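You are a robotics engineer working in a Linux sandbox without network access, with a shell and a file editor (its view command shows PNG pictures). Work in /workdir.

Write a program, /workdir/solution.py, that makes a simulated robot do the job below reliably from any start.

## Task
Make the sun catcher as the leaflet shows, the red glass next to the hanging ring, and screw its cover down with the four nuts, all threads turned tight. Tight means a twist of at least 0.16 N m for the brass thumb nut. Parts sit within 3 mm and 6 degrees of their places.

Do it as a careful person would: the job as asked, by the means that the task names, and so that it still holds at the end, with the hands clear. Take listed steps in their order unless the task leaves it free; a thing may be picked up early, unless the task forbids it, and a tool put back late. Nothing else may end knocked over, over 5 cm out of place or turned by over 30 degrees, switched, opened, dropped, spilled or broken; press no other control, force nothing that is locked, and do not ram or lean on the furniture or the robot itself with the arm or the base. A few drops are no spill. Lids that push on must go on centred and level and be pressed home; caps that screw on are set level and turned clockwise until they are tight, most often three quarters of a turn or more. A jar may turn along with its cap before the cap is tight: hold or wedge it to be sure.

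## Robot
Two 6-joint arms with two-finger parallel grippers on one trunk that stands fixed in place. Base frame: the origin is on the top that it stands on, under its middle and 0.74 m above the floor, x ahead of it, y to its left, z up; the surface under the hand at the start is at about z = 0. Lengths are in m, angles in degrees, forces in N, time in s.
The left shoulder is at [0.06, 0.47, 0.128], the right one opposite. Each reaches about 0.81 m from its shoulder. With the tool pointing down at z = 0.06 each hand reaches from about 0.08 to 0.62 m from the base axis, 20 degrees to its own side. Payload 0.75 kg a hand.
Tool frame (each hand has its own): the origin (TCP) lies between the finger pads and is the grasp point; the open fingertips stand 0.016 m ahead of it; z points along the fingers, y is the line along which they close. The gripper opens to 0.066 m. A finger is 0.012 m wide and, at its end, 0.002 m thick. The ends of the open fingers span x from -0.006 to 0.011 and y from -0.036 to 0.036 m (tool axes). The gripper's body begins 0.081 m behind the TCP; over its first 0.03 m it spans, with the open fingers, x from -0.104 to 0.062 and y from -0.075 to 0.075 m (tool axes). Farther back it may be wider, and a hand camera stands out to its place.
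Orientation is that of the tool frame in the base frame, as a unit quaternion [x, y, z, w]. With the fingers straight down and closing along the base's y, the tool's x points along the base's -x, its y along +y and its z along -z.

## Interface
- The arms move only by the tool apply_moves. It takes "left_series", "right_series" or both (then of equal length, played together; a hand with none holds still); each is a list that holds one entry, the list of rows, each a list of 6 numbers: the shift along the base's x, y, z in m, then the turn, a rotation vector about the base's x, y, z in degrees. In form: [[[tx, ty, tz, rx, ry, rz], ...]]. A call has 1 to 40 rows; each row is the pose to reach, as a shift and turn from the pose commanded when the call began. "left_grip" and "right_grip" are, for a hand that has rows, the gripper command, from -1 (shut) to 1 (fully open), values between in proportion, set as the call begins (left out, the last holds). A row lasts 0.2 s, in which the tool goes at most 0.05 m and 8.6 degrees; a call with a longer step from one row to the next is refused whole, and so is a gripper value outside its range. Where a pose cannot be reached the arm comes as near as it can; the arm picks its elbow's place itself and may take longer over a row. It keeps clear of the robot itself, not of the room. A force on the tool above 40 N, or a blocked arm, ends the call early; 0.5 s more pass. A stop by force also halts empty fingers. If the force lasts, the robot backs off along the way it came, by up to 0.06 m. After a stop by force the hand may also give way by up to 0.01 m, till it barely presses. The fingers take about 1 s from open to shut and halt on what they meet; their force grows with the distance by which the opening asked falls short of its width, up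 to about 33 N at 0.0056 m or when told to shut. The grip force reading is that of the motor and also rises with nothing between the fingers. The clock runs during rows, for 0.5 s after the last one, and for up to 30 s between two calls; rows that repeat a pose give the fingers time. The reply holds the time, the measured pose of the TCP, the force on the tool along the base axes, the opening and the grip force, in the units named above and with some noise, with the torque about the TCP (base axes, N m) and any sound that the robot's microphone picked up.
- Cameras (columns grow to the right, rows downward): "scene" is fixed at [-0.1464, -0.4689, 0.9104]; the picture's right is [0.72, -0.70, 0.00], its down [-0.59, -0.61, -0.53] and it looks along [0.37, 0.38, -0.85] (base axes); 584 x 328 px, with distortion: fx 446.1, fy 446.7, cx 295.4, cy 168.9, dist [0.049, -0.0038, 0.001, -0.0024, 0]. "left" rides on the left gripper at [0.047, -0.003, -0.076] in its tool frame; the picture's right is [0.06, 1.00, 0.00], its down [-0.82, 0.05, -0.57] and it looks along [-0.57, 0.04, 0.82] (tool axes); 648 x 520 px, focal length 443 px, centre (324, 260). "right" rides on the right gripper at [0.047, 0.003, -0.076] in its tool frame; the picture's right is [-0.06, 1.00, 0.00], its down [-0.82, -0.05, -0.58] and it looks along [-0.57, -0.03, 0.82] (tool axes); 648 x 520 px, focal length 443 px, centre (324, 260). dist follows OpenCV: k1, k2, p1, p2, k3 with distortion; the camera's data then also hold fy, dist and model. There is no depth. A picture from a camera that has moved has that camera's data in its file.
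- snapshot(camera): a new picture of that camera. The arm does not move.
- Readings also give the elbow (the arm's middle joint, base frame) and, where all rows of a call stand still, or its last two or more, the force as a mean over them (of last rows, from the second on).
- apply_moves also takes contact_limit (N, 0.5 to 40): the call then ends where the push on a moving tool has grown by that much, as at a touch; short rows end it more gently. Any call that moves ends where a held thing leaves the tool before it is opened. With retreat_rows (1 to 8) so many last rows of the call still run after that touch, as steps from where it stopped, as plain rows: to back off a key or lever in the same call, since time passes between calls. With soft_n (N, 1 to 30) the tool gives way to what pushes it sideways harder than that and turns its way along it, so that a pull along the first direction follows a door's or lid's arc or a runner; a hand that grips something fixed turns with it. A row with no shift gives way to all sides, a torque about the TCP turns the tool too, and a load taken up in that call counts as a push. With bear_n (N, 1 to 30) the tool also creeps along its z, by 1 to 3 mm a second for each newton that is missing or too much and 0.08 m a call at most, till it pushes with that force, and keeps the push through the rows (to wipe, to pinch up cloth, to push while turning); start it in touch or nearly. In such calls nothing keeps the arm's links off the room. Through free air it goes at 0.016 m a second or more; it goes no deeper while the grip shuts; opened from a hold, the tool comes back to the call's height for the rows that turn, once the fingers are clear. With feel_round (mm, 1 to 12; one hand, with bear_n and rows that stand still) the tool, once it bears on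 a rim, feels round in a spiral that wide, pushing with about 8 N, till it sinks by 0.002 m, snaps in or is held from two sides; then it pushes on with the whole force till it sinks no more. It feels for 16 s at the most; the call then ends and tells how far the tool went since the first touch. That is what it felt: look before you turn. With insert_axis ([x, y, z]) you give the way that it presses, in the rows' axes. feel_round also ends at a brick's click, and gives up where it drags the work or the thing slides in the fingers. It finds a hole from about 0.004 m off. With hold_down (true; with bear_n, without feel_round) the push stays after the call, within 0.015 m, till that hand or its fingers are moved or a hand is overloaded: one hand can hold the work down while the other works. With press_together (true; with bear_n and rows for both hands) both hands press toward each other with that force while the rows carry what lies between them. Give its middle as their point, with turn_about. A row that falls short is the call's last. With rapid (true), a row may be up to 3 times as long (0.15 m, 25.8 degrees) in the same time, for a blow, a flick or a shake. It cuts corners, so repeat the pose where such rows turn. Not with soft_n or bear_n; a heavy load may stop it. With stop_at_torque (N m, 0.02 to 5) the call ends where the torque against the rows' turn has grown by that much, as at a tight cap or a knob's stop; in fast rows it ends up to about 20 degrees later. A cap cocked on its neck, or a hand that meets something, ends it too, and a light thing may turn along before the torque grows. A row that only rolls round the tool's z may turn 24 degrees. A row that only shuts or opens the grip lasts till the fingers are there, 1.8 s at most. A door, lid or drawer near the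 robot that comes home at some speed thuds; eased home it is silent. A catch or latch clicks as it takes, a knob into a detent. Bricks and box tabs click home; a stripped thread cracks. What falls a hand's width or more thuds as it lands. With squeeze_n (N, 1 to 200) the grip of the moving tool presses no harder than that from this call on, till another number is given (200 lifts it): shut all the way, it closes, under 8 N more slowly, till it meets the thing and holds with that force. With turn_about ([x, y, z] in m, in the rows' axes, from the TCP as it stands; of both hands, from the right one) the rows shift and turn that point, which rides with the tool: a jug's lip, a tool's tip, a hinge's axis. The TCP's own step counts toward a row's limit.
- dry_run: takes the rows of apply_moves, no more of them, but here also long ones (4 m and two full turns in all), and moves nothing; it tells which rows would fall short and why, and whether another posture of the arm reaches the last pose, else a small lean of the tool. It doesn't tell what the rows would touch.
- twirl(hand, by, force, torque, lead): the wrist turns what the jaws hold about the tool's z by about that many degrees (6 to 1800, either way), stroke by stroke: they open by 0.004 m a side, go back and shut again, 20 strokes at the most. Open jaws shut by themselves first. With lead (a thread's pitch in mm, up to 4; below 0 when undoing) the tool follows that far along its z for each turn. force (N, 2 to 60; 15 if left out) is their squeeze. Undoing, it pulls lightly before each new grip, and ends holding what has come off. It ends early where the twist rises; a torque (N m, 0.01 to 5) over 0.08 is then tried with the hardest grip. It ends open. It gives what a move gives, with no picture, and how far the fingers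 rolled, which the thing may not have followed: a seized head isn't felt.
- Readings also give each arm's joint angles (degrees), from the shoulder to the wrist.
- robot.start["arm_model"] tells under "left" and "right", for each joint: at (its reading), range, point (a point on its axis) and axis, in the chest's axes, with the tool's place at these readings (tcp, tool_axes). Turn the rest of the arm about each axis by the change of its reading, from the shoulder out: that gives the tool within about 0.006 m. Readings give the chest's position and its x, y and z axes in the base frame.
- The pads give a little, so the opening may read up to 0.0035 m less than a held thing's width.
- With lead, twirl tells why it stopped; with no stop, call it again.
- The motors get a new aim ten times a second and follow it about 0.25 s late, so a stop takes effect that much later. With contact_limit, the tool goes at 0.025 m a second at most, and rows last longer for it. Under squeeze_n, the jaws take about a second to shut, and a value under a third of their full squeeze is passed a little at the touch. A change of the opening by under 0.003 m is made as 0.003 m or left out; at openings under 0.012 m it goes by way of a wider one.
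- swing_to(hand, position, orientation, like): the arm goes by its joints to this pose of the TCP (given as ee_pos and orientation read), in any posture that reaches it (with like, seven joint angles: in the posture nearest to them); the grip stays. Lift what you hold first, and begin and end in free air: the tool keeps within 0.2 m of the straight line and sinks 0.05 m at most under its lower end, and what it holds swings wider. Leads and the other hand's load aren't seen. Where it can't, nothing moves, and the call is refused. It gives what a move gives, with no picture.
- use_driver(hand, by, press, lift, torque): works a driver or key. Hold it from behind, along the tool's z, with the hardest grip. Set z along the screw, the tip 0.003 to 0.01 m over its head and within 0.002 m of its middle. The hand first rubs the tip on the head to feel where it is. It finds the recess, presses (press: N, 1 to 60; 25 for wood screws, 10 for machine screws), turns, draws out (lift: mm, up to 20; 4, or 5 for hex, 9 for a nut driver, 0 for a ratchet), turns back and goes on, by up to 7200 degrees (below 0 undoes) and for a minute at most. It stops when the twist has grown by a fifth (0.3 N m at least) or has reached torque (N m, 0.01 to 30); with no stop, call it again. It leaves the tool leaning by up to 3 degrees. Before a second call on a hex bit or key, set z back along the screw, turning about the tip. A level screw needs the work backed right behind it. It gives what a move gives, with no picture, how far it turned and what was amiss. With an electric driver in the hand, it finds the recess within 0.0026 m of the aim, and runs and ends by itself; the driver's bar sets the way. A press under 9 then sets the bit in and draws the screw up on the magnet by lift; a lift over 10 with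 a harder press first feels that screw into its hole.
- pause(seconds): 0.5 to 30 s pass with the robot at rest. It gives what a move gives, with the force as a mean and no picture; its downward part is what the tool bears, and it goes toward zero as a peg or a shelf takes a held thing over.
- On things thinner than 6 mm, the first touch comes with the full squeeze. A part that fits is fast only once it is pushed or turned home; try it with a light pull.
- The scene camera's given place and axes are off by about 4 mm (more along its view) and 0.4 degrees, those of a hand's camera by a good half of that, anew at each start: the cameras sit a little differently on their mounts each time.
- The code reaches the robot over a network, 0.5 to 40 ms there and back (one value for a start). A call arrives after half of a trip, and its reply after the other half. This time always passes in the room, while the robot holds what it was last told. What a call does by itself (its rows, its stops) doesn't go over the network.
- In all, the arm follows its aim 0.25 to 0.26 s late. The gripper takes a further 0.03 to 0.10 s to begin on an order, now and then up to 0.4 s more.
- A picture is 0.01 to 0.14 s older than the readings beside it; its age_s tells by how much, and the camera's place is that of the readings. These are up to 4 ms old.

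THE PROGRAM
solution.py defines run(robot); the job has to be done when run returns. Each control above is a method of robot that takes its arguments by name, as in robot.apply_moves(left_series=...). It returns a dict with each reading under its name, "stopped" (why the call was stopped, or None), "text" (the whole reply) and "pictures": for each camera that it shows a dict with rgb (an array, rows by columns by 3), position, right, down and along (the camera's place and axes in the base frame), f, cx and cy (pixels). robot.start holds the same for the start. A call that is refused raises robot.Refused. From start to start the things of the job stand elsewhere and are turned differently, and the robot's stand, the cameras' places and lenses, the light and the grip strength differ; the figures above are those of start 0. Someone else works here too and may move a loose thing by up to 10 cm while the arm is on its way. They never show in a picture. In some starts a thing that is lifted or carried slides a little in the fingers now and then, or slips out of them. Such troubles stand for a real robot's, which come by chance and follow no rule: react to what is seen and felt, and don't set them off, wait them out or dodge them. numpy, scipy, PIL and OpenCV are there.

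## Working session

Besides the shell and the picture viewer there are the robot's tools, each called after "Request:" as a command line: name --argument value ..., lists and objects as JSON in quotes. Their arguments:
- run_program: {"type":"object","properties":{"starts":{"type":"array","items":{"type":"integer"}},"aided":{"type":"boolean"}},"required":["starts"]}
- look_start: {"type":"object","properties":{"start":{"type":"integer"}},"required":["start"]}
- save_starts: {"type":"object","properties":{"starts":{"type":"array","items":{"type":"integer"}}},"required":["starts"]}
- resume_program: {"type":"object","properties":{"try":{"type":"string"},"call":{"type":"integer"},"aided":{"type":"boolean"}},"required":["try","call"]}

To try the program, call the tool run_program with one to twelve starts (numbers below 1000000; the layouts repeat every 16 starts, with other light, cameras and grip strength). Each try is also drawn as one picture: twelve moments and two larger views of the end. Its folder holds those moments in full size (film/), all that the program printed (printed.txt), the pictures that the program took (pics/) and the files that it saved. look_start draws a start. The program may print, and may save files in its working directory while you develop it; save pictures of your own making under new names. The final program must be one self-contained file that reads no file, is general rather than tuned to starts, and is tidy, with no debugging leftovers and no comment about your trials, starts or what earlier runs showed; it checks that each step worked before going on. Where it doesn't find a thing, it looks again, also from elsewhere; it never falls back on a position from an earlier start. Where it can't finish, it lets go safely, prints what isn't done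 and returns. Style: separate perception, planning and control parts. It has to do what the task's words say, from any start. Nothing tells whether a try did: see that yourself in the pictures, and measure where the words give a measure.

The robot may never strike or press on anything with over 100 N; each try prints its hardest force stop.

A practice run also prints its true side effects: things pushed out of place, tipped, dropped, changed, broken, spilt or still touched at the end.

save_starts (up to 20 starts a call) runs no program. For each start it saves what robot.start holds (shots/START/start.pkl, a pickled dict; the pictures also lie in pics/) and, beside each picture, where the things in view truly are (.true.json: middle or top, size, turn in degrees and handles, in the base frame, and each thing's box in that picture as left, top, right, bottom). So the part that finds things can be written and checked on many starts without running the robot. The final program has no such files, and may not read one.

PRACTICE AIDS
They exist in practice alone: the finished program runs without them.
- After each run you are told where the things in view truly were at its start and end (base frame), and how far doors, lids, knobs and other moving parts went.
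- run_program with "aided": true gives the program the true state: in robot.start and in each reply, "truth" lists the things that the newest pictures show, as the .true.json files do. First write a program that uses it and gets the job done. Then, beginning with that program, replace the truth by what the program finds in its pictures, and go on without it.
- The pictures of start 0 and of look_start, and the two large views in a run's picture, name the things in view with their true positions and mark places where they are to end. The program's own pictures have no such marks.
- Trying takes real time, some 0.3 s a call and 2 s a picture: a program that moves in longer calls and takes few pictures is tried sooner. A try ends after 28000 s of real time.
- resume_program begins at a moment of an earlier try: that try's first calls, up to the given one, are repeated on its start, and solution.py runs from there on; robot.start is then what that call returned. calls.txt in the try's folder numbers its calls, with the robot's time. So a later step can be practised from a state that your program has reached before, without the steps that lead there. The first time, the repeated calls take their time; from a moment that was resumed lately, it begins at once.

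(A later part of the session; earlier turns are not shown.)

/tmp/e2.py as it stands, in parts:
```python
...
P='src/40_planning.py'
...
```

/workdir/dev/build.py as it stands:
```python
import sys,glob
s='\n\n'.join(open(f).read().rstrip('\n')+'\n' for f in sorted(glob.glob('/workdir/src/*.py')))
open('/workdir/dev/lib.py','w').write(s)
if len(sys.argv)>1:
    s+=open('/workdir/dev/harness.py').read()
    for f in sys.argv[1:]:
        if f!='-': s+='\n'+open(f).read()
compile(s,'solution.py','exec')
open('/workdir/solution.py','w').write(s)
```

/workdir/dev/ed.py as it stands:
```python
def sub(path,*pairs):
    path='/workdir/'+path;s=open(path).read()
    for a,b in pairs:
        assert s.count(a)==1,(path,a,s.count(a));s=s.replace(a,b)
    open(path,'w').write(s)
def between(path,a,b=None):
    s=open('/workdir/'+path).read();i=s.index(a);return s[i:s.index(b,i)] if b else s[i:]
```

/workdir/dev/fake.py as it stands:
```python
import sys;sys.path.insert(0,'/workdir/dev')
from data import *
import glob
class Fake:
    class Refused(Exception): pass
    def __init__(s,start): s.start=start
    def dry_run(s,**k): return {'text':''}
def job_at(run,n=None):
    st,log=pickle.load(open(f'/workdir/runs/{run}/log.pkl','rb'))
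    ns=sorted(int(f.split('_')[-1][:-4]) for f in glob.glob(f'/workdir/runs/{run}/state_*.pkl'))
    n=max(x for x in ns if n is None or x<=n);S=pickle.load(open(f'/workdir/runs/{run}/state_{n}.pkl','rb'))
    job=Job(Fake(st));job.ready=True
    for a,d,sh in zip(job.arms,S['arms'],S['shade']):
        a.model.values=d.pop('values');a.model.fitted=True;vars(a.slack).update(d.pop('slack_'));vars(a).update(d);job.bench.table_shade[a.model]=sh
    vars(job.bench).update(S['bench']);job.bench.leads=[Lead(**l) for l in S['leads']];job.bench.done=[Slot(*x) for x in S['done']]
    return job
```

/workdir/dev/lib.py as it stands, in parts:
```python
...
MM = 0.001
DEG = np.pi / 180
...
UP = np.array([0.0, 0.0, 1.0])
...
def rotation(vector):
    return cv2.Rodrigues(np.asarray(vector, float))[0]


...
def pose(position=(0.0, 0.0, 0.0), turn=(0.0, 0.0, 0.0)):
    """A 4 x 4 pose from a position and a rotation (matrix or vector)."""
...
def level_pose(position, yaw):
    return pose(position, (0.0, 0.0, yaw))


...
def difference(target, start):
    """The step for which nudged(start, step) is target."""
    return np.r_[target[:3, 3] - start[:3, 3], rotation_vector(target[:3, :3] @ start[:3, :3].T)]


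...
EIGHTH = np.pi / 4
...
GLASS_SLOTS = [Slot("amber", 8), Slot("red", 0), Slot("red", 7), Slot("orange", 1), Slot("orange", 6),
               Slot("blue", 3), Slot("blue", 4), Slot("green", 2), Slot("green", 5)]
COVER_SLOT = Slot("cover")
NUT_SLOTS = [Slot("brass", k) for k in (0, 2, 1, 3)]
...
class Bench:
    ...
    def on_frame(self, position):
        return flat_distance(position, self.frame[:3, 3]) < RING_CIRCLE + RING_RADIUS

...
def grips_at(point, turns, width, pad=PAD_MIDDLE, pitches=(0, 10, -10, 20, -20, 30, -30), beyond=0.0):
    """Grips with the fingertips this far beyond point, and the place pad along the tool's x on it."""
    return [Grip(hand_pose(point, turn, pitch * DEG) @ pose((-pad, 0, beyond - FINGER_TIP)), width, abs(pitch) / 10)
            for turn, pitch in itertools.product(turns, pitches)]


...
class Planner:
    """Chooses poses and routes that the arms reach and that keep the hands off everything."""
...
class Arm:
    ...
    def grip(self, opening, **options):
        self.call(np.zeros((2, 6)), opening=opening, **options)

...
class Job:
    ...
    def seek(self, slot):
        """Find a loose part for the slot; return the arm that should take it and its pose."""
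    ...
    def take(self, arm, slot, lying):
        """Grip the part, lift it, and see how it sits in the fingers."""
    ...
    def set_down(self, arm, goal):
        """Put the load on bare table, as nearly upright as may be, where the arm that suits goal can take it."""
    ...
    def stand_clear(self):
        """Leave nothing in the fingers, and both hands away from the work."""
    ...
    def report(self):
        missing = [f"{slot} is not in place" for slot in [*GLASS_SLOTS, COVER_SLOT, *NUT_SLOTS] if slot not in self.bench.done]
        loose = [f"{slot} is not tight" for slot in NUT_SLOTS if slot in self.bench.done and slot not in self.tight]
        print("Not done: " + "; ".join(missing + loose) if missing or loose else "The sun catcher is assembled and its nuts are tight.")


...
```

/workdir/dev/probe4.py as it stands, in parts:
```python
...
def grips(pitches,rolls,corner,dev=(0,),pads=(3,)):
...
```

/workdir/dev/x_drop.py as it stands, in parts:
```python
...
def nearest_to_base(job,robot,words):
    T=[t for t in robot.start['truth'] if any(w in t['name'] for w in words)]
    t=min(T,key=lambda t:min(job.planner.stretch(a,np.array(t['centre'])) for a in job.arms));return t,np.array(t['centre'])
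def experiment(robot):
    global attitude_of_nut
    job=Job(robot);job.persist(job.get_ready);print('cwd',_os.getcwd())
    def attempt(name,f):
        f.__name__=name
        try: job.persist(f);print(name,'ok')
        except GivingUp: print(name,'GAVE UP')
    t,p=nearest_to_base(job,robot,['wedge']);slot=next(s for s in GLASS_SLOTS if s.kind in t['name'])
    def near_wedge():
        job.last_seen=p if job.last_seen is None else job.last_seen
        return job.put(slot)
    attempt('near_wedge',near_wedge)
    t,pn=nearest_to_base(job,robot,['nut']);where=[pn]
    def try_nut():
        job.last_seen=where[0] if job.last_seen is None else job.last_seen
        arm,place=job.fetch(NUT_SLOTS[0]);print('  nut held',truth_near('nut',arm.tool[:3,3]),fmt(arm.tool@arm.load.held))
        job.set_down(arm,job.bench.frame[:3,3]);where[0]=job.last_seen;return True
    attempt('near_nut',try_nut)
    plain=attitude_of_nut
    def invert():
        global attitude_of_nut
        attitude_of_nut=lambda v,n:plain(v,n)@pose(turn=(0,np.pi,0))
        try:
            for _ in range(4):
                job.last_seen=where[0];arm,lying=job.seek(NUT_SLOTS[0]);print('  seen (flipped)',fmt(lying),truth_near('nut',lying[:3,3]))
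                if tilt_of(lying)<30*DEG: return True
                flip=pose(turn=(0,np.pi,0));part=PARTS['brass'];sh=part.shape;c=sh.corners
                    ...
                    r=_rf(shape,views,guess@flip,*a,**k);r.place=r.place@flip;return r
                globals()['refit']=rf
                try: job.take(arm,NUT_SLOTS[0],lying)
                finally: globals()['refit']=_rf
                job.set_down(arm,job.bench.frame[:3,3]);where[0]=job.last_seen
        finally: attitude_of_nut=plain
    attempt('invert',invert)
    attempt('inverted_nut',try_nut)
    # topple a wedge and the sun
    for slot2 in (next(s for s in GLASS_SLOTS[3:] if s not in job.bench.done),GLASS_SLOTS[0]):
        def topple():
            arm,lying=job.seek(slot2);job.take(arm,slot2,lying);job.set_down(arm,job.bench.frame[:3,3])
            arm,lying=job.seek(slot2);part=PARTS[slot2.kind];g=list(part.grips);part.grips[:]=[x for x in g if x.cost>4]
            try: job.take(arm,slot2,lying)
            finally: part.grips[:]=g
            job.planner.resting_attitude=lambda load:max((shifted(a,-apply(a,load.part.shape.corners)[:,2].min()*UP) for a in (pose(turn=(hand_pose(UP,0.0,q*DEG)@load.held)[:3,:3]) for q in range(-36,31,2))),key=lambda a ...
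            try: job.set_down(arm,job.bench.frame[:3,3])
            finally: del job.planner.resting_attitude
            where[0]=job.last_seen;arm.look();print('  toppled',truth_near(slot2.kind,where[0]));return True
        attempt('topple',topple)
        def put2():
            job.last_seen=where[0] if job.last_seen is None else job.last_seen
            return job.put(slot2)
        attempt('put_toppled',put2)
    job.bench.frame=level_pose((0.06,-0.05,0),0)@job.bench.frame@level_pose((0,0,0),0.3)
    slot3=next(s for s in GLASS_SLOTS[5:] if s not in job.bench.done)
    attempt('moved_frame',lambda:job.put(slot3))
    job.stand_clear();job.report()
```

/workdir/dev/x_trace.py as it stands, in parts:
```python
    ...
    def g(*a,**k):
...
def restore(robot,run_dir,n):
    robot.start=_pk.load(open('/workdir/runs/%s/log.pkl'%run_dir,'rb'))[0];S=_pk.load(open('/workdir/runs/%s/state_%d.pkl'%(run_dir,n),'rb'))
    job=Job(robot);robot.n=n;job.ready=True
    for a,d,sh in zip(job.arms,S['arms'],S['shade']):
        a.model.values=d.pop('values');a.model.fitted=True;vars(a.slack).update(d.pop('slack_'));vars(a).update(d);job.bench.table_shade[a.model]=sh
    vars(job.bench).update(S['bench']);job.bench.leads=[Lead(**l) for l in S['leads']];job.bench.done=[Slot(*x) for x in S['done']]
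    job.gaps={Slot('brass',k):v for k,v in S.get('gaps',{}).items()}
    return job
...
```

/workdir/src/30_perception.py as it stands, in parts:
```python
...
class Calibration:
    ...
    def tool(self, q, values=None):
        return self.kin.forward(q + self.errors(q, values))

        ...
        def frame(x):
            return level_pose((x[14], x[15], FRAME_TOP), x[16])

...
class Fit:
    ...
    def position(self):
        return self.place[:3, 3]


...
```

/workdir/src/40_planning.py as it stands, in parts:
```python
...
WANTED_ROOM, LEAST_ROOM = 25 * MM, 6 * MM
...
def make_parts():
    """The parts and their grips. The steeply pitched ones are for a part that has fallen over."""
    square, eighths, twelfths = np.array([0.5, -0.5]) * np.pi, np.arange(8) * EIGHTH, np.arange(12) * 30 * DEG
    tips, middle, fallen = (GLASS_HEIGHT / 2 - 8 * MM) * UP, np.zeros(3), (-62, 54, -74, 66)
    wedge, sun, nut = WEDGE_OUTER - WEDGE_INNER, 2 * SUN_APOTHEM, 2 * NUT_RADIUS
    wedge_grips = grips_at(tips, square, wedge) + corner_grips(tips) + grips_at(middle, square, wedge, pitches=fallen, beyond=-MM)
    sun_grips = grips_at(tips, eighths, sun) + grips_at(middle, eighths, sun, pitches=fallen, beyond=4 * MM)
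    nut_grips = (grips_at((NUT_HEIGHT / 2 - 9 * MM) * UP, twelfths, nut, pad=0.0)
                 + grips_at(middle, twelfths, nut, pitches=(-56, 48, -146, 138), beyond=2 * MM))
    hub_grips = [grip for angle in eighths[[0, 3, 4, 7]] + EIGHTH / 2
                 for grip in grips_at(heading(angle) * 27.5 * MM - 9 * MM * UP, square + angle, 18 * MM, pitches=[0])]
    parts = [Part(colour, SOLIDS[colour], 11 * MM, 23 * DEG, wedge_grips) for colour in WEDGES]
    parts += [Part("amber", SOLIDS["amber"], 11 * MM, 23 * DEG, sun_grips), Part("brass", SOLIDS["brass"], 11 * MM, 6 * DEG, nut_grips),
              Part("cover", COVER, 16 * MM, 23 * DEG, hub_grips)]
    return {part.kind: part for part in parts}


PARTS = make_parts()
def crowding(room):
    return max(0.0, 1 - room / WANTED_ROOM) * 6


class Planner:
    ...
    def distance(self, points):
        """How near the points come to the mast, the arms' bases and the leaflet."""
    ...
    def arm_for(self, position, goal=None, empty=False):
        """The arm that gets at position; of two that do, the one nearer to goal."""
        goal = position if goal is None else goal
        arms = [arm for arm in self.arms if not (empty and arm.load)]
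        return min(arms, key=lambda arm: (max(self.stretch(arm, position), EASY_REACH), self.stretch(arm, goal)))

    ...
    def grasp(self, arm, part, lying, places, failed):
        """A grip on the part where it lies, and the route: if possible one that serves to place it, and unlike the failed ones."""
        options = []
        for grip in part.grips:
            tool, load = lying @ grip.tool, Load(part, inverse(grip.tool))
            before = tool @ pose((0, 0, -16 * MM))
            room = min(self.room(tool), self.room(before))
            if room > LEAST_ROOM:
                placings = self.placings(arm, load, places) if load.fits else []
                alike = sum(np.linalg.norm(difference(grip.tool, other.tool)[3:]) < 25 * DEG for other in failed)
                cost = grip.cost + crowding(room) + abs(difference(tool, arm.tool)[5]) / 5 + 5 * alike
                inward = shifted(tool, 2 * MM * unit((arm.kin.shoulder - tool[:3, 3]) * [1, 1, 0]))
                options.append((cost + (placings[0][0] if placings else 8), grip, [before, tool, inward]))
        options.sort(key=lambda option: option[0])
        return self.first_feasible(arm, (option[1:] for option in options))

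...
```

```bash
cd /workdir && python - <<'E'
import sys; sys.path.insert(0,'dev')
from ed import *
a=between('dev/x_drop.py',"    t,p=nearest_to_base(job,robot,['wedge'])","    t,pn=nearest")
sub('dev/x_drop.py',(a,"    _cl=Planner.clutter;Planner.clutter=0.015\n"),
 ("    attempt('near_nut',try_nut)\n","""    def relay():
        job.last_seen=pn;arm,lying=job.seek(NUT_SLOTS[0]);job.take(arm,NUT_SLOTS[0],lying);job.set_down(arm,job.bench.frame[:3,3]);where[0]=job.last_seen;return True
    attempt('relay',relay)
"""),
 ("part.grips[:]=[x for x in g if x.cost>4]","part.grips[:]=grips_at(np.zeros(3),np.array([.5,-.5])*np.pi if slot2.kind!='amber' else np.arange(8)*EIGHTH,g[0].width,pitches=(-44,36),beyond=MM);Planner.clutter=0.015"),
 ("for q in range(-36,31,2)","for q in range(-44,37,2)"),
 ("            finally: del job.planner.resting_attitude\n","            finally: del job.planner.resting_attitude;Planner.clutter=_cl\n"),
 ("    # topple a wedge","    Planner.clutter=_cl\n    # topple a wedge"),
 (between('dev/x_drop.py',"    job.bench.frame=level_pose((0.06","    job.stand_clear"),""),
 ("job.stand_clear();job.report()","job.stand_clear()"),
 ("job=Job(robot);","Job.TRIES=3;job=Job(robot);"))
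E
python dev/build.py dev/x_trace.py dev/x_drop.py
```

```text
(no output)
```

Request:
run_program --starts '[1,2,12,14]' --aided true

```text
start 1: the program ran to its end; ended at 497 s after 392 calls; force stops 0; side effects: none; picture: runs/024_start1/film.png
truly, at the start (base frame, m): round pocket frame middle [0.355, 0.02, 0.02], turned 95.0 degrees; amber glass sun middle [0.337, -0.334, 0.017], turned -83.0 degrees; orange glass wedge middle [0.346, -0.163, 0.017], turned -34.0 degrees; red glass wedge middle [0.416, -0.359, 0.017], turned 152.0 degrees; red glass wedge middle [0.233, -0.233, 0.017], turned -114.0 degrees; orange glass wedge middle [0.45, -0.279, 0.017], turned 40.0 degrees; green glass wedge middle [0.148, -0.138, 0.009], turned 110.0 degrees; blue glass wedge middle [0.303, -0.255, 0.017], turned 75.0 degrees; blue glass wedge middle [0.11, -0.353, 0.009], turned 15.0 degrees; green glass wedge middle [0.428, -0.199, 0.017], turned -17.0 degrees; fretted cover middle [0.375, 0.262, 0.023], turned -86.0 degrees; brass thumb nut middle [0.08, 0.295, 0.007], turned 163.0 degrees; brass thumb nut middle [0.182, 0.273, 0.007], turned -105.0 degrees; brass thumb nut middle [0.241, 0.226, 0.015], turned -86.0 degrees; brass thumb nut middle [0.245, 0.172, 0.015], turned -86.0 degrees; slab glass board middle [0.341, -0.264, 0.004], turned -93.0 degrees
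truly, at the end (base frame, m): round pocket frame middle [0.355, 0.02, 0.02], turned 95.0 degrees; amber glass sun middle [0.366, 0.021, 0.012], turned 163.0 degrees; orange glass wedge middle [0.16, 0.055, 0.014], turned -4.0 degrees; red glass wedge middle [0.416, -0.359, 0.017], turned 152.0 degrees; red glass wedge middle [0.233, -0.233, 0.017], turned -114.0 degrees; orange glass wedge middle [0.45, -0.279, 0.017], turned 40.0 degrees; green glass wedge middle [0.148, -0.138, 0.009], turned 110.0 degrees; blue glass wedge middle [0.303, -0.255, 0.017], turned 75.0 degrees; blue glass wedge middle [0.11, -0.353, 0.009], turned 15.0 degrees; green glass wedge middle [0.428, -0.199, 0.017], turned -17.0 degrees; fretted cover middle [0.375, 0.262, 0.023], turned -86.0 degrees; brass thumb nut middle [0.218, 0.008, 0.007], turned -47.0 degrees; brass thumb nut middle [0.182, 0.273, 0.007], turned -105.0 degrees; brass thumb nut middle [0.241, 0.226, 0.015], turned -86.0 degrees; brass thumb nut middle [0.245, 0.172, 0.015], turned -86.0 degrees; fretwork board middle [0.347, 0.26, 0.01], turned -86.0 degrees
cwd /workdir/runs/024_start1
relay ok
  seen (flipped) [259 101 7 y-29 t177] brass thumb nut [256. 101.   7.] yaw -110.0 tilt 0
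  seen (flipped) [225 52 11 y32 t91] brass thumb nut [222.  49.  12.] yaw -57.0 tilt 90
invert: the right hand finds no way there
  seen (flipped) [225 52 11 y32 t91] brass thumb nut [222.  49.  12.] yaw -57.0 tilt 90
invert: the right hand finds no way there
  seen (flipped) [225 52 11 y32 t91] brass thumb nut [222.  49.  12.] yaw -57.0 tilt 90
invert: the right hand finds no way there
invert GAVE UP
  nut held brass thumb nut [312. -43.  56.] yaw -42.0 tilt 1 [315 -42 57 y-144 t4]
inverted_nut ok
  toppled orange glass wedge [160.  55.  14.] yaw -4.0 tilt 90
topple ok
put toppled: the right hand finds no way there
put toppled: the right hand finds no way there
put toppled: the right hand finds no way there
put_toppled GAVE UP
  toppled amber glass sun [225.  95.  21.] yaw 60.0 tilt 90
topple ok
put_toppled ok

start 2: the program ran to its end; ended at 574 s after 451 calls; force stops 0; side effects: none; picture: runs/024_start2/film.png
truly, at the start (base frame, m): round pocket frame middle [0.299, 0.024, 0.02], turned -101.0 degrees; amber glass sun middle [0.302, -0.354, 0.016], turned 31.0 degrees; orange glass wedge middle [0.332, -0.164, 0.017], turned 169.0 degrees; red glass wedge middle [0.423, -0.295, 0.017], turned -152.0 degrees; red glass wedge middle [0.018, -0.186, 0.009], turned 116.0 degrees; orange glass wedge middle [0.39, -0.211, 0.017], turned -155.0 degrees; green glass wedge middle [0.201, -0.135, 0.014], turned 3.0 degrees; blue glass wedge middle [0.345, -0.271, 0.017], turned 89.0 degrees; blue glass wedge middle [0.101, -0.339, 0.009], turned -61.0 degrees; green glass wedge middle [0.428, -0.137, 0.014], turned 57.0 degrees; fretted cover middle [0.366, 0.268, 0.023], turned -91.0 degrees; brass thumb nut middle [0.131, 0.309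, 0.007], turned -18.0 degrees; brass thumb nut middle [0.23, 0.244, 0.015], turned -91.0 degrees; brass thumb nut middle [0.088, 0.225, 0.007], turned 130.0 degrees; slab glass board middle [0.325, -0.247, 0.004], turned -95.0 degrees; fretwork board middle [0.338, 0.269, 0.01], turned -91.0 degrees
truly, at the end (base frame, m): round pocket frame middle [0.299, 0.025, 0.02], turned -101.0 degrees; amber glass sun middle [0.289, 0.027, 0.012], turned -123.0 degrees; orange glass wedge middle [0.316, 0.07, 0.012], turned 57.0 degrees; red glass wedge middle [0.423, -0.295, 0.017], turned -152.0 degrees; red glass wedge middle [0.018, -0.186, 0.009], turned 116.0 degrees; orange glass wedge middle [0.39, -0.211, 0.017], turned -155.0 degrees; green glass wedge middle [0.201, -0.135, 0.014], turned 3.0 degrees; blue glass wedge middle [0.345, -0.271, 0.017], turned 89.0 degrees; blue glass wedge middle [0.101, -0.339, 0.009], turned -61.0 degrees; green glass wedge middle [0.428, -0.137, 0.014], turned 57.0 degrees; fretted cover middle [0.366, 0.268, 0.023], turned -91.0 degrees; brass thumb nut middle [0.404, 0.124, 0.012], turned 150.0 degrees; brass thumb nut middle [0.171, 0.222, 0.007], turned -21.0 degrees; brass thumb nut middle [0.088, 0.225, 0.007], turned 130.0 degrees; fretwork board middle [0.338, 0.269, 0.01], turned -91.0 degrees; slab glass board middle [0.325, -0.247, 0.004], turned -95.0 degrees
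cwd /workdir/runs/024_start2
relay: the part is no longer where it was
relay ok
  seen (flipped) [169 -39 9 y-60 t178] brass thumb nut [173. -41.   7.] yaw 120.0 tilt 0
  seen (flipped) [154 84 12 y-90 t90] brass thumb nut [156.  82.  11.] yaw 180.0 tilt 90
  seen (flipped) [188 121 8 y31 t2] brass thumb nut [190. 119.   9.] yaw 136.0 tilt 167
invert ok
inverted nut: the left hand finds no way there
inverted nut: the left hand finds no way there
inverted nut: the left hand finds no way there
inverted_nut GAVE UP
  toppled orange glass wedge [125. 133.  14.] yaw 4.0 tilt 90
topple ok
put_toppled ok
  toppled amber glass sun [160. 183.  21.] yaw 30.0 tilt 90
topple ok
put_toppled ok

start 12: the program ran to its end; ended at 560 s after 433 calls; force stops 0; side effects: none; picture: runs/024_start12/film.png
truly, at the start (base frame, m): round pocket frame middle [0.324, 0.028, 0.02], turned -98.0 degrees; amber glass sun middle [0.335, -0.349, 0.017], turned -11.0 degrees; orange glass wedge middle [0.342, -0.173, 0.017], turned 28.0 degrees; red glass wedge middle [0.453, -0.243, 0.017], turned -89.0 degrees; red glass wedge middle [0.104, -0.167, 0.009], turned 129.0 degrees; orange glass wedge middle [0.48, -0.316, 0.009], turned 176.0 degrees; green glass wedge middle [0.241, -0.131, 0.014], turned 113.0 degrees; blue glass wedge middle [0.335, -0.25, 0.017], turned 168.0 degrees; blue glass wedge middle [0.079, -0.342, 0.009], turned 107.0 degrees; green glass wedge middle [0.45, -0.161, 0.017], turned -19.0 degrees; fretted cover middle [0.38, 0.265, 0.023], turned -94.0 degrees; brass thumb nut middle [0.243, 0.367, 0.015], turned 156.0 degrees; brass thumb nut middle [0.076, 0.283, 0.007], turned 142.0 degrees; brass thumb nut middle [0.113, 0.166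, 0.007], turned 66.0 degrees; brass thumb nut middle [0.239, 0.193, 0.015], turned -94.0 degrees; slab glass board middle [0.335, -0.25, 0.004], turned -90.0 degrees
truly, at the end (base frame, m): round pocket frame middle [0.32, 0.031, 0.02], turned -98.0 degrees; amber glass sun middle [0.309, 0.033, 0.012], turned 60.0 degrees; orange glass wedge middle [0.336, 0.077, 0.012], turned 60.0 degrees; red glass wedge middle [0.453, -0.243, 0.017], turned -89.0 degrees; red glass wedge middle [0.104, -0.167, 0.009], turned 129.0 degrees; orange glass wedge middle [0.48, -0.316, 0.009], turned 176.0 degrees; green glass wedge middle [0.241, -0.131, 0.014], turned 113.0 degrees; blue glass wedge middle [0.335, -0.25, 0.017], turned 168.0 degrees; green glass wedge middle [0.45, -0.161, 0.017], turned -19.0 degrees; fretted cover middle [0.38, 0.265, 0.023], turned -94.0 degrees; brass thumb nut middle [0.243, 0.367, 0.015], turned 156.0 degrees; brass thumb nut middle [0.433, 0.131, 0.012], turned 151.0 degrees; brass thumb nut middle [0.113, 0.166, 0.007], turned 66.0 degrees; brass thumb nut middle [0.239, 0.193, 0.015], turned -94.0 degrees; slab glass board middle [0.335, -0.25, 0.004], turned -90.0 degrees; fretwork board middle [0.352, 0.267, 0.01], turned -94.0 degrees
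cwd /workdir/runs/024_start12
relay ok
  seen (flipped) [191 -7 8 y-91 t179] brass thumb nut [187.  -7.   7.] yaw 169.0 tilt 0
  seen (flipped) [195 89 11 y61 t90] brass thumb nut [190.  91.  11.] yaw 151.0 tilt 90
  seen (flipped) [188 -11 8 y136 t2] brass thumb nut [184.  -9.   7.] yaw 138.0 tilt 180
invert ok
inverted nut: the left hand finds no way there
inverted nut: the left hand finds no way there
inverted nut: the left hand finds no way there
inverted_nut GAVE UP
  toppled orange glass wedge [191. 122.  14.] yaw 35.0 tilt 90
topple ok
put_toppled ok
  toppled amber glass sun [174. -16.  21.] yaw -149.0 tilt 90
topple ok
put_toppled ok

start 14: the program ran to its end; ended at 693 s after 539 calls; force stops 0; side effects: none; picture: runs/024_start14/film.png
truly, at the start (base frame, m): round pocket frame middle [0.262, 0.011, 0.02], turned -94.0 degrees; amber glass sun middle [0.292, -0.347, 0.017], turned -87.0 degrees; orange glass wedge middle [0.281, -0.161, 0.017], turned -11.0 degrees; red glass wedge middle [0.419, -0.325, 0.015], turned 59.0 degrees; red glass wedge middle [0.114, -0.167, 0.009], turned 143.0 degrees; orange glass wedge middle [0.369, -0.25, 0.017], turned -2.0 degrees; green glass wedge middle [0.2, -0.137, 0.015], turned 157.0 degrees; blue glass wedge middle [0.298, -0.286, 0.017], turned -53.0 degrees; blue glass wedge middle [0.201, -0.32, 0.017], turned 5.0 degrees; green glass wedge middle [0.392, -0.141, 0.016], turned 33.0 degrees; fretted cover middle [0.33, 0.248, 0.023], turned -85.0 degrees; brass thumb nut middle [0.067, 0.333, 0.007], turned 47.0 degrees; brass thumb nut middle [0.192, 0.263, 0.015], turned -85.0 degrees; brass thumb nut middle [0.202, 0.156, 0.015], turned -85.0 degrees; slab glass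 board middle [0.285, -0.25, 0.004], turned -90.0 degrees; fretwork board middle [0.302, 0.246, 0.01], turned -85.0 degrees
truly, at the end (base frame, m): round pocket frame middle [0.261, 0.011, 0.02], turned -94.0 degrees; amber glass sun middle [0.251, 0.011, 0.012], turned -161.0 degrees; orange glass wedge middle [0.274, 0.058, 0.012], turned 63.0 degrees; red glass wedge middle [0.419, -0.325, 0.015], turned 59.0 degrees; red glass wedge middle [0.114, -0.167, 0.009], turned 143.0 degrees; orange glass wedge middle [0.369, -0.25, 0.017], turned -2.0 degrees; green glass wedge middle [0.2, -0.137, 0.015], turned 157.0 degrees; blue glass wedge middle [0.298, -0.286, 0.017], turned -53.0 degrees; blue glass wedge middle [0.201, -0.32, 0.017], turned 5.0 degrees; green glass wedge middle [0.392, -0.141, 0.016], turned 33.0 degrees; fretted cover middle [0.33, 0.248, 0.023], turned -85.0 degrees; brass thumb nut middle [0.368, 0.103, 0.012], turned 149.0 degrees; brass thumb nut middle [0.192, 0.263, 0.015], turned -85.0 degrees; brass thumb nut middle [0.148, 0.098, 0.007], turned 125.0 degrees; fretwork board middle [0.302, 0.246, 0.01], turned -85.0 degrees; slab glass board middle [0.285, -0.25, 0.004], turned -90.0 degrees
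cwd /workdir/runs/024_start14
relay ok
  seen (flipped) [149 112 8 y-32 t179] brass thumb nut [148. 110.   7.] yaw -47.0 tilt 0
  seen (flipped) [370 102 14 y-121 t88] brass thumb nut [368. 103.  12.] yaw 149.0 tilt 90
invert: the left hand finds no way there
  seen (flipped) [370 102 13 y-121 t89] brass thumb nut [368. 103.  12.] yaw 149.0 tilt 90
invert: the left hand finds no way there
  seen (flipped) [204 157 16 y97 t178] brass thumb nut [202. 156.  15.] yaw -85.0 tilt 0
  seen (flipped) [149 105 11 y-150 t89] brass thumb nut [148. 103.  12.] yaw 120.0 tilt 90
invert: the left hand finds no way there
invert GAVE UP
  nut held brass thumb nut [310.  64.  53.] yaw 151.0 tilt 2 [312 65 55 y-92 t0]
inverted_nut ok
topple: the left hand finds no way there
  toppled orange glass wedge [491. 330.  14.] yaw 59.0 tilt 90
topple ok
put_toppled ok
topple: the left hand finds no way there
  toppled amber glass sun [ -7. 172.  21.] yaw 179.0 tilt 90
topple ok
put_toppled ok
```

```bash
cd /workdir && for r in 024_start2 023_start5 023_start8; do echo == $r; grep -B6 -A8 "no longer" runs/$r/trace.txt | head -24; done; python dev/moved.py 024_start2 023_start5 023_start8
```

```text
== 024_start2
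  89   98.6    = [130 312 8 y-83 t1] 
  89   98.6  = L [130 312 8 y-83 t1] 
  89   98.6  take L brass0 [130 312 8 y-83 t1]
  91  100.2    grip L 0.033 -> 33.0 
  91  100.2    grasp L -> w 22 pitch -1 lean 0 room 22 stretch 173 stops 2 
  93  101.9    refit #109 -> <0.0 0.0 0.0|0.0 0.0 0.0> s0.00 v1.00 
  93  101.9  !! take the part is no longer where it was
  93  101.9  recover 
  95  103.5  seek brass0
  95  103.5    examine L brass (130 312 8)
 101  116.7      find_solid #116 #120 -> None 
 101  116.7    examine L brass (189 333 12)
 107  124.5      find_solid #123 #127 -> fit([190 334 8 y9 t1] s0.93 v1.00 n158) 
 107  124.5      attitude_of_nut  -> [190 334 8 y1 t1] 
 107  124.5    = [190 334 8 y1 t1] 
== 023_start5
 115  131.6    = [62 260 8 y-103 t1] 
 115  131.6  = L [62 260 8 y-103 t1] 
 115  131.6  take L brass0 [62 260 8 y-103 t1]
 117  133.2    grip L 0.033 -> 33.0 
 117  133.2    grasp L -> w 22 pitch -1 lean 0 room 37 stretch 210 stops 2 
 119  135.3    refit #140 -> <0.0 0.0 0.0|0.0 0.0 0.0> s0.00 v1.00 
 119  135.3  !! take the part is no longer where it was
 119  135.3  recover 
 121  136.9  seek brass0
 121  136.9    examine L brass (62 260 8)
 127  144.6      find_solid #146 #149 -> None 
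 127  144.6    examine L brass (12 186 12)
 133  150.9      find_solid #152 #156 -> fit([9 184 9 y0 t1] s0.95 v1.00 n161) 
 133  150.9      attitude_of_nut  -> [9 184 9 y-141 t1] 
 133  150.9    = [9 184 9 y-141 t1] 
== 023_start8
  89   99.2      grip R 0.046 -> 46.0 
  89   99.2      dry run refused right hand would fall short: row 5, 6, 7 (row 5: the arm would meet the robot's body; short by 0.024 m and 1.0
  89   99.2      dry run refused right hand would fall short: row 4, 5, 6 (row 4: the arm would meet the robot's body; short by 0.021 m and 0.0
  89   99.2      dry run refused right hand would fall short: row 3, 4, 5 (row 3: the arm would meet the robot's body; short by 0.017 m and 0.0
  89   99.2      grasp R -> w 41 pitch 10 lean 10 room 25 stretch 149 stops 2 
  94  103.8      refit #110 -> <0.3 -1.4 -0.0|0.2 0.3 1.3> s0.01 v1.00 
  94  103.8    !! take the part is no longer where it was
  94  103.8  !! seat_glass the part is no longer where it was
  94  103.8  recover 
  96  105.5  seat_glass blue3
  96  105.5    seek blue3
  96  105.5      examine R blue (160 -353 10)
 102  113.1        find_solid #116 #120 -> None 
 102  113.1      examine R blue (93 -296 12)
 108  121.8        find_solid #123 #127 -> fit([92 -293 10 y-129 t0] s0.98 v1.00 n322) 
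 108  121.8      = [92 -293 10 y-129 t0] 
024_start2
023_start5
023_start8
```

```bash
cd /workdir && awk '/DONE/{c++} c>=2 && c<4' runs/024_start12/trace.txt | cut -c1-170 | grep -v "settle\|refit" | head -90
```

```text
 107  123.7  DONE state 107 [318 27 12 y-9 t0]
 107  123.7  seek brass0
 107  123.7    examine L brass (190 -10 7)
 113  129.7      find_solid #129 #132 -> fit([191 -7 8 y3 t1] s0.97 v1.00 n167) 
 113  129.7      attitude_of_nut  -> [191 -7 8 y-91 t1] 
 113  129.7    = [191 -7 8 y-91 t179] 
 113  129.7  = L [191 -7 8 y-91 t179] 
 113  129.7  take L brass0 [191 -7 8 y-91 t179]
 115  131.3    grip L 0.033 -> 33.0 
 115  131.3    grasp L -> w 22 pitch -43 lean 138 room 14 stretch 488 stops 2 
 122  140.1    grip L 0.000 -> 21.5 
 123  141.9  set_down L (318 27 12)
 123  141.9    resting_attitude  -> [0 0 12 y31 t104] 
 128  149.8    press L ->  F[-1.  1.  4.] 
 129  151.0    grip L 0.033 -> 32.5 
 130  152.5  seek brass0
 130  152.5    examine L brass (200 90 12)
 136  160.0      find_solid #156 #159 -> fit([194 87 10 y58 t85] s0.66 v1.00 n103) 
 139  165.4      find_solid #156 #159 #163 -> fit([195 89 11 y-149 t90] s0.83 v1.00 n147) 
 139  165.4      attitude_of_nut  -> [195 89 11 y61 t90] 
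 139  165.4    = [195 89 11 y61 t90] 
 139  165.4  = L [195 89 11 y61 t90] 
 139  165.4  take L brass0 [195 89 11 y61 t90]
 141  167.2    grip L 0.033 -> 33.0 
 141  167.2    grasp L -> w 22 pitch -42 lean 48 room 18 stretch 399 stops 2 
 147  176.0    grip L 0.000 -> 21.5 
 148  177.7  set_down L (318 27 12)
 148  177.7    resting_attitude  -> [0 0 8 y-180 t16] 
 153  185.1    press L ->  F[ 1. -1.  4.] 
 154  186.6    grip L 0.032 -> 32.3 
 155  188.2  seek brass0
 155  188.2    examine L brass (190 -10 8)
 161  196.2      find_solid #184 #188 -> fit([188 -11 5 y-6 t2] s0.86 v1.00 n143) 
 161  196.2      attitude_of_nut  -> [188 -11 8 y136 t178] 
 161  196.2    = [188 -11 8 y136 t2] 
 161  196.2  = L [188 -11 8 y136 t2] 
 161  196.2  DONE state 162 [318 27 12 y-9 t0]
 161  196.2  seek brass0
 161  196.2    examine L brass (188 -11 8)
 167  203.1      find_solid #191 #194 -> fit([188 -11 5 y-0 t2] s0.87 v1.00 n144) 
 167  203.1      attitude_of_nut  -> [188 -11 8 y139 t178] 
 167  203.1    = [188 -11 8 y139 t178] 
 167  203.1  = L [188 -11 8 y139 t178] 
 167  203.1  take L brass0 [188 -11 8 y139 t178]
 169  205.1    grip L 0.033 -> 33.0 
 169  205.1    grasp L -> w 22 pitch -42 lean 138 room 14 stretch 501 stops 2 
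 175  212.8    grip L 0.000 -> 21.7 
 176  214.6  bring L brass0 L
 176  214.6  set_down L (385 76 34)
 176  214.6    resting_attitude  -> [0 0 12 y-90 t106] 
 181  221.9    press L ->  F[-0. -0.  4.] 
 182  223.1    grip L 0.033 -> 32.9 
 183  224.6  seek brass0
 183  224.6    examine L brass (440 120 12)
 189  233.4      find_solid #215 #218 -> fit([439 126 10 y-100 t89] s0.83 v1.00 n100) 
 192  238.8      find_solid #215 #218 #222 -> fit([439 126 11 y-110 t89] s0.88 v1.00 n149) 
 192  238.8      attitude_of_nut  -> [439 126 11 y59 t89] 
 192  238.8    = [439 126 11 y59 t89] 
 192  238.8  = L [439 126 11 y59 t89] 
 192  238.8  take L brass0 [439 126 11 y59 t89]
 194  240.4    grip L 0.033 -> 33.8 
 194  240.4    !! grasp the left hand finds no way there
 194  240.4  !! take the left hand finds no way there
 194  240.4  recover 
 194  240.4  seek brass0
 194  240.4    examine L brass (439 126 11)
 199  247.0      find_solid #226 #230 -> fit([439 126 10 y-135 t90] s0.88 v1.00 n107) 
 199  247.0      attitude_of_nut  -> [439 126 10 y59 t90] 
 199  247.0    = [439 126 10 y59 t90] 
 199  247.0  = L [439 126 10 y59 t90] 
 199  247.0  take L brass0 [439 126 10 y59 t90]
 201  248.8    grip L 0.033 -> 33.8 
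 201  248.8    !! grasp the left hand finds no way there
 201  248.8  !! take the left hand finds no way there
 201  248.8  recover 
 201  248.8  seek brass0
 201  248.8    examine L brass (439 126 10)
 206  255.4      find_solid #234 #237 -> fit([438 124 12 y24 t89] s0.65 v1.00 n107) 
 209  260.9      find_solid #234 #237 #241 -> fit([439 126 11 y-149 t89] s0.88 v1.00 n148) 
 209  260.9      attitude_of_nut  -> [439 126 11 y59 t89] 
 209  260.9    = [439 126 11 y59 t89] 
 209  260.9  = L [439 126 11 y59 t89] 
 209  260.9  take L brass0 [439 126 11 y59 t89]
 211  262.7    grip L 0.033 -> 33.8 
 211  262.7    !! grasp the left hand finds no way there
 211  262.7  !! take the left hand finds no way there
 211  262.7  recover 
 211  262.7  seek orange1
 211  262.7    examine R orange (351 -171 12)
 218  271.8      find_solid #247 #250 -> fit([344 -175 17 y27 t1] s0.97 v1.00 n316) 
```

```bash
cd /workdir && python - <<'E'
import sys; sys.path.insert(0,'dev')
from ed import *
sub('src/40_planning.py',
 ("(-62, 54, -74, 66)","(-62, 54, -74, 66, -86, 78)"),
 ("pitches=(-56, 48, -146, 138), beyond=2 * MM))","pitches=(*fallen, -92, 86, -146, 138, -152, 144), beyond=2 * MM))"),
 ("""            if room > LEAST_ROOM:
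                placings = self.placings(arm, load, places) if load.fits else []""","""            if room > LEAST_ROOM and abs(tool[2, 1]) < np.sin(32 * DEG):
                placings = self.placings(arm, load, places) if load.fits else []"""),
 ("cost = grip.cost + crowding(room) + abs(difference(tool, arm.tool)[5]) / 5 + 5 * alike","cost = grip.cost + crowding(room) + 8 * tool[2, 1] ** 2 + abs(difference(tool, arm.tool)[5]) / 5 + 5 * alike"))
E
python dev/build.py && cat > dev/t1.py <<'E'
from fake import *
rng=np.random.default_rng(0)
for run in('024_start1','024_start12'):
    job=job_at(run,100);pl=job.planner
    for kind,slot,z,done in(('brass',NUT_SLOTS[0],.011,[COVER_SLOT]),('red',GLASS_SLOTS[1],.014,[])):
      job.bench.done=done
      for att in ('side','inverted') if kind=='brass' else ('side',):
        ok=n=0;t=time.time();P=[]
        while n<25:
            p=np.array([rng.uniform(.1,.48),rng.uniform(-.3,.3),z])
            if job.bench.on_frame(p) or pl.distance(p[None])[0]<.04: continue
            n+=1;arm=pl.arm_for(p,job.bench.position(slot))
            R=rotation(rng.uniform(0,7)*UP)@rotation((0,np.pi/2 if att=='side' else np.pi,0))@rotation(-(112.5*DEG if kind=='red' else 0)*UP)
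            if att!='side': p[2]=.0065
            try: g,_=pl.grasp(arm,PARTS[kind],pose(p,R),[job.bench.frame@x for x in slot.places],[]);ok+=1;P.append(round(g.cost*10))
            except Trouble: P.append('X%s'%(p[:2]*1e3).round())
        print(run,kind,att,ok,n,'%.1fs'%((time.time()-t)/n),*P)
E
cd dev && python t1.py
```

```text
024_start1 brass side 25 25 0.1s 54 54 62 78 54 54 66 74 54 54 54 54 54 66 86 54 54 54 54 66 54 92 54 66 54
024_start1 brass inverted 25 25 0.1s 144 144 144 144 144 144 144 144 144 144 144 144 144 144 144 144 144 144 144 144 144 144 144 144 144
024_start1 red side 24 25 0.1s 66 66 74 66 66 66 66 74 66 66 66 66 66 66 78 66 66 66 66 66 66 74 66 66 X[ 433. -248.]
024_start12 brass side 24 25 0.1s 54 66 66 54 54 86 X[470.   2.] 66 54 54 86 62 66 78 54 78 54 54 54 66 54 54 66 66 54
024_start12 brass inverted 25 25 0.1s 144 144 144 144 144 144 144 144 144 144 144 144 144 144 144 144 144 144 144 144 144 144 144 144 144
024_start12 red side 23 25 0.1s 66 66 74 66 66 74 66 66 66 78 78 66 66 66 66 86 78 66 74 66 66 X[ 154. -292.] 66 X[480. 166.] 74
```

```bash
cd /workdir && python - <<'E'
import sys; sys.path.insert(0,'dev')
from ed import *
sub('src/40_planning.py',(", -146, 138, -152, 144)",", -146, 138)"))
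E
python dev/build.py dev/x_trace.py && (cd dev && python t1.py | grep inverted) ; cp -r src dev/src_025
```

```text
024_start1 brass inverted 25 25 0.1s 138 138 138 138 138 138 138 138 138 138 138 138 138 138 138 138 138 138 138 138 138 138 138 138 138
024_start12 brass inverted 25 25 0.1s 138 138 138 138 138 138 138 138 138 138 138 138 138 138 138 138 138 138 138 138 138 138 138 138 138
```

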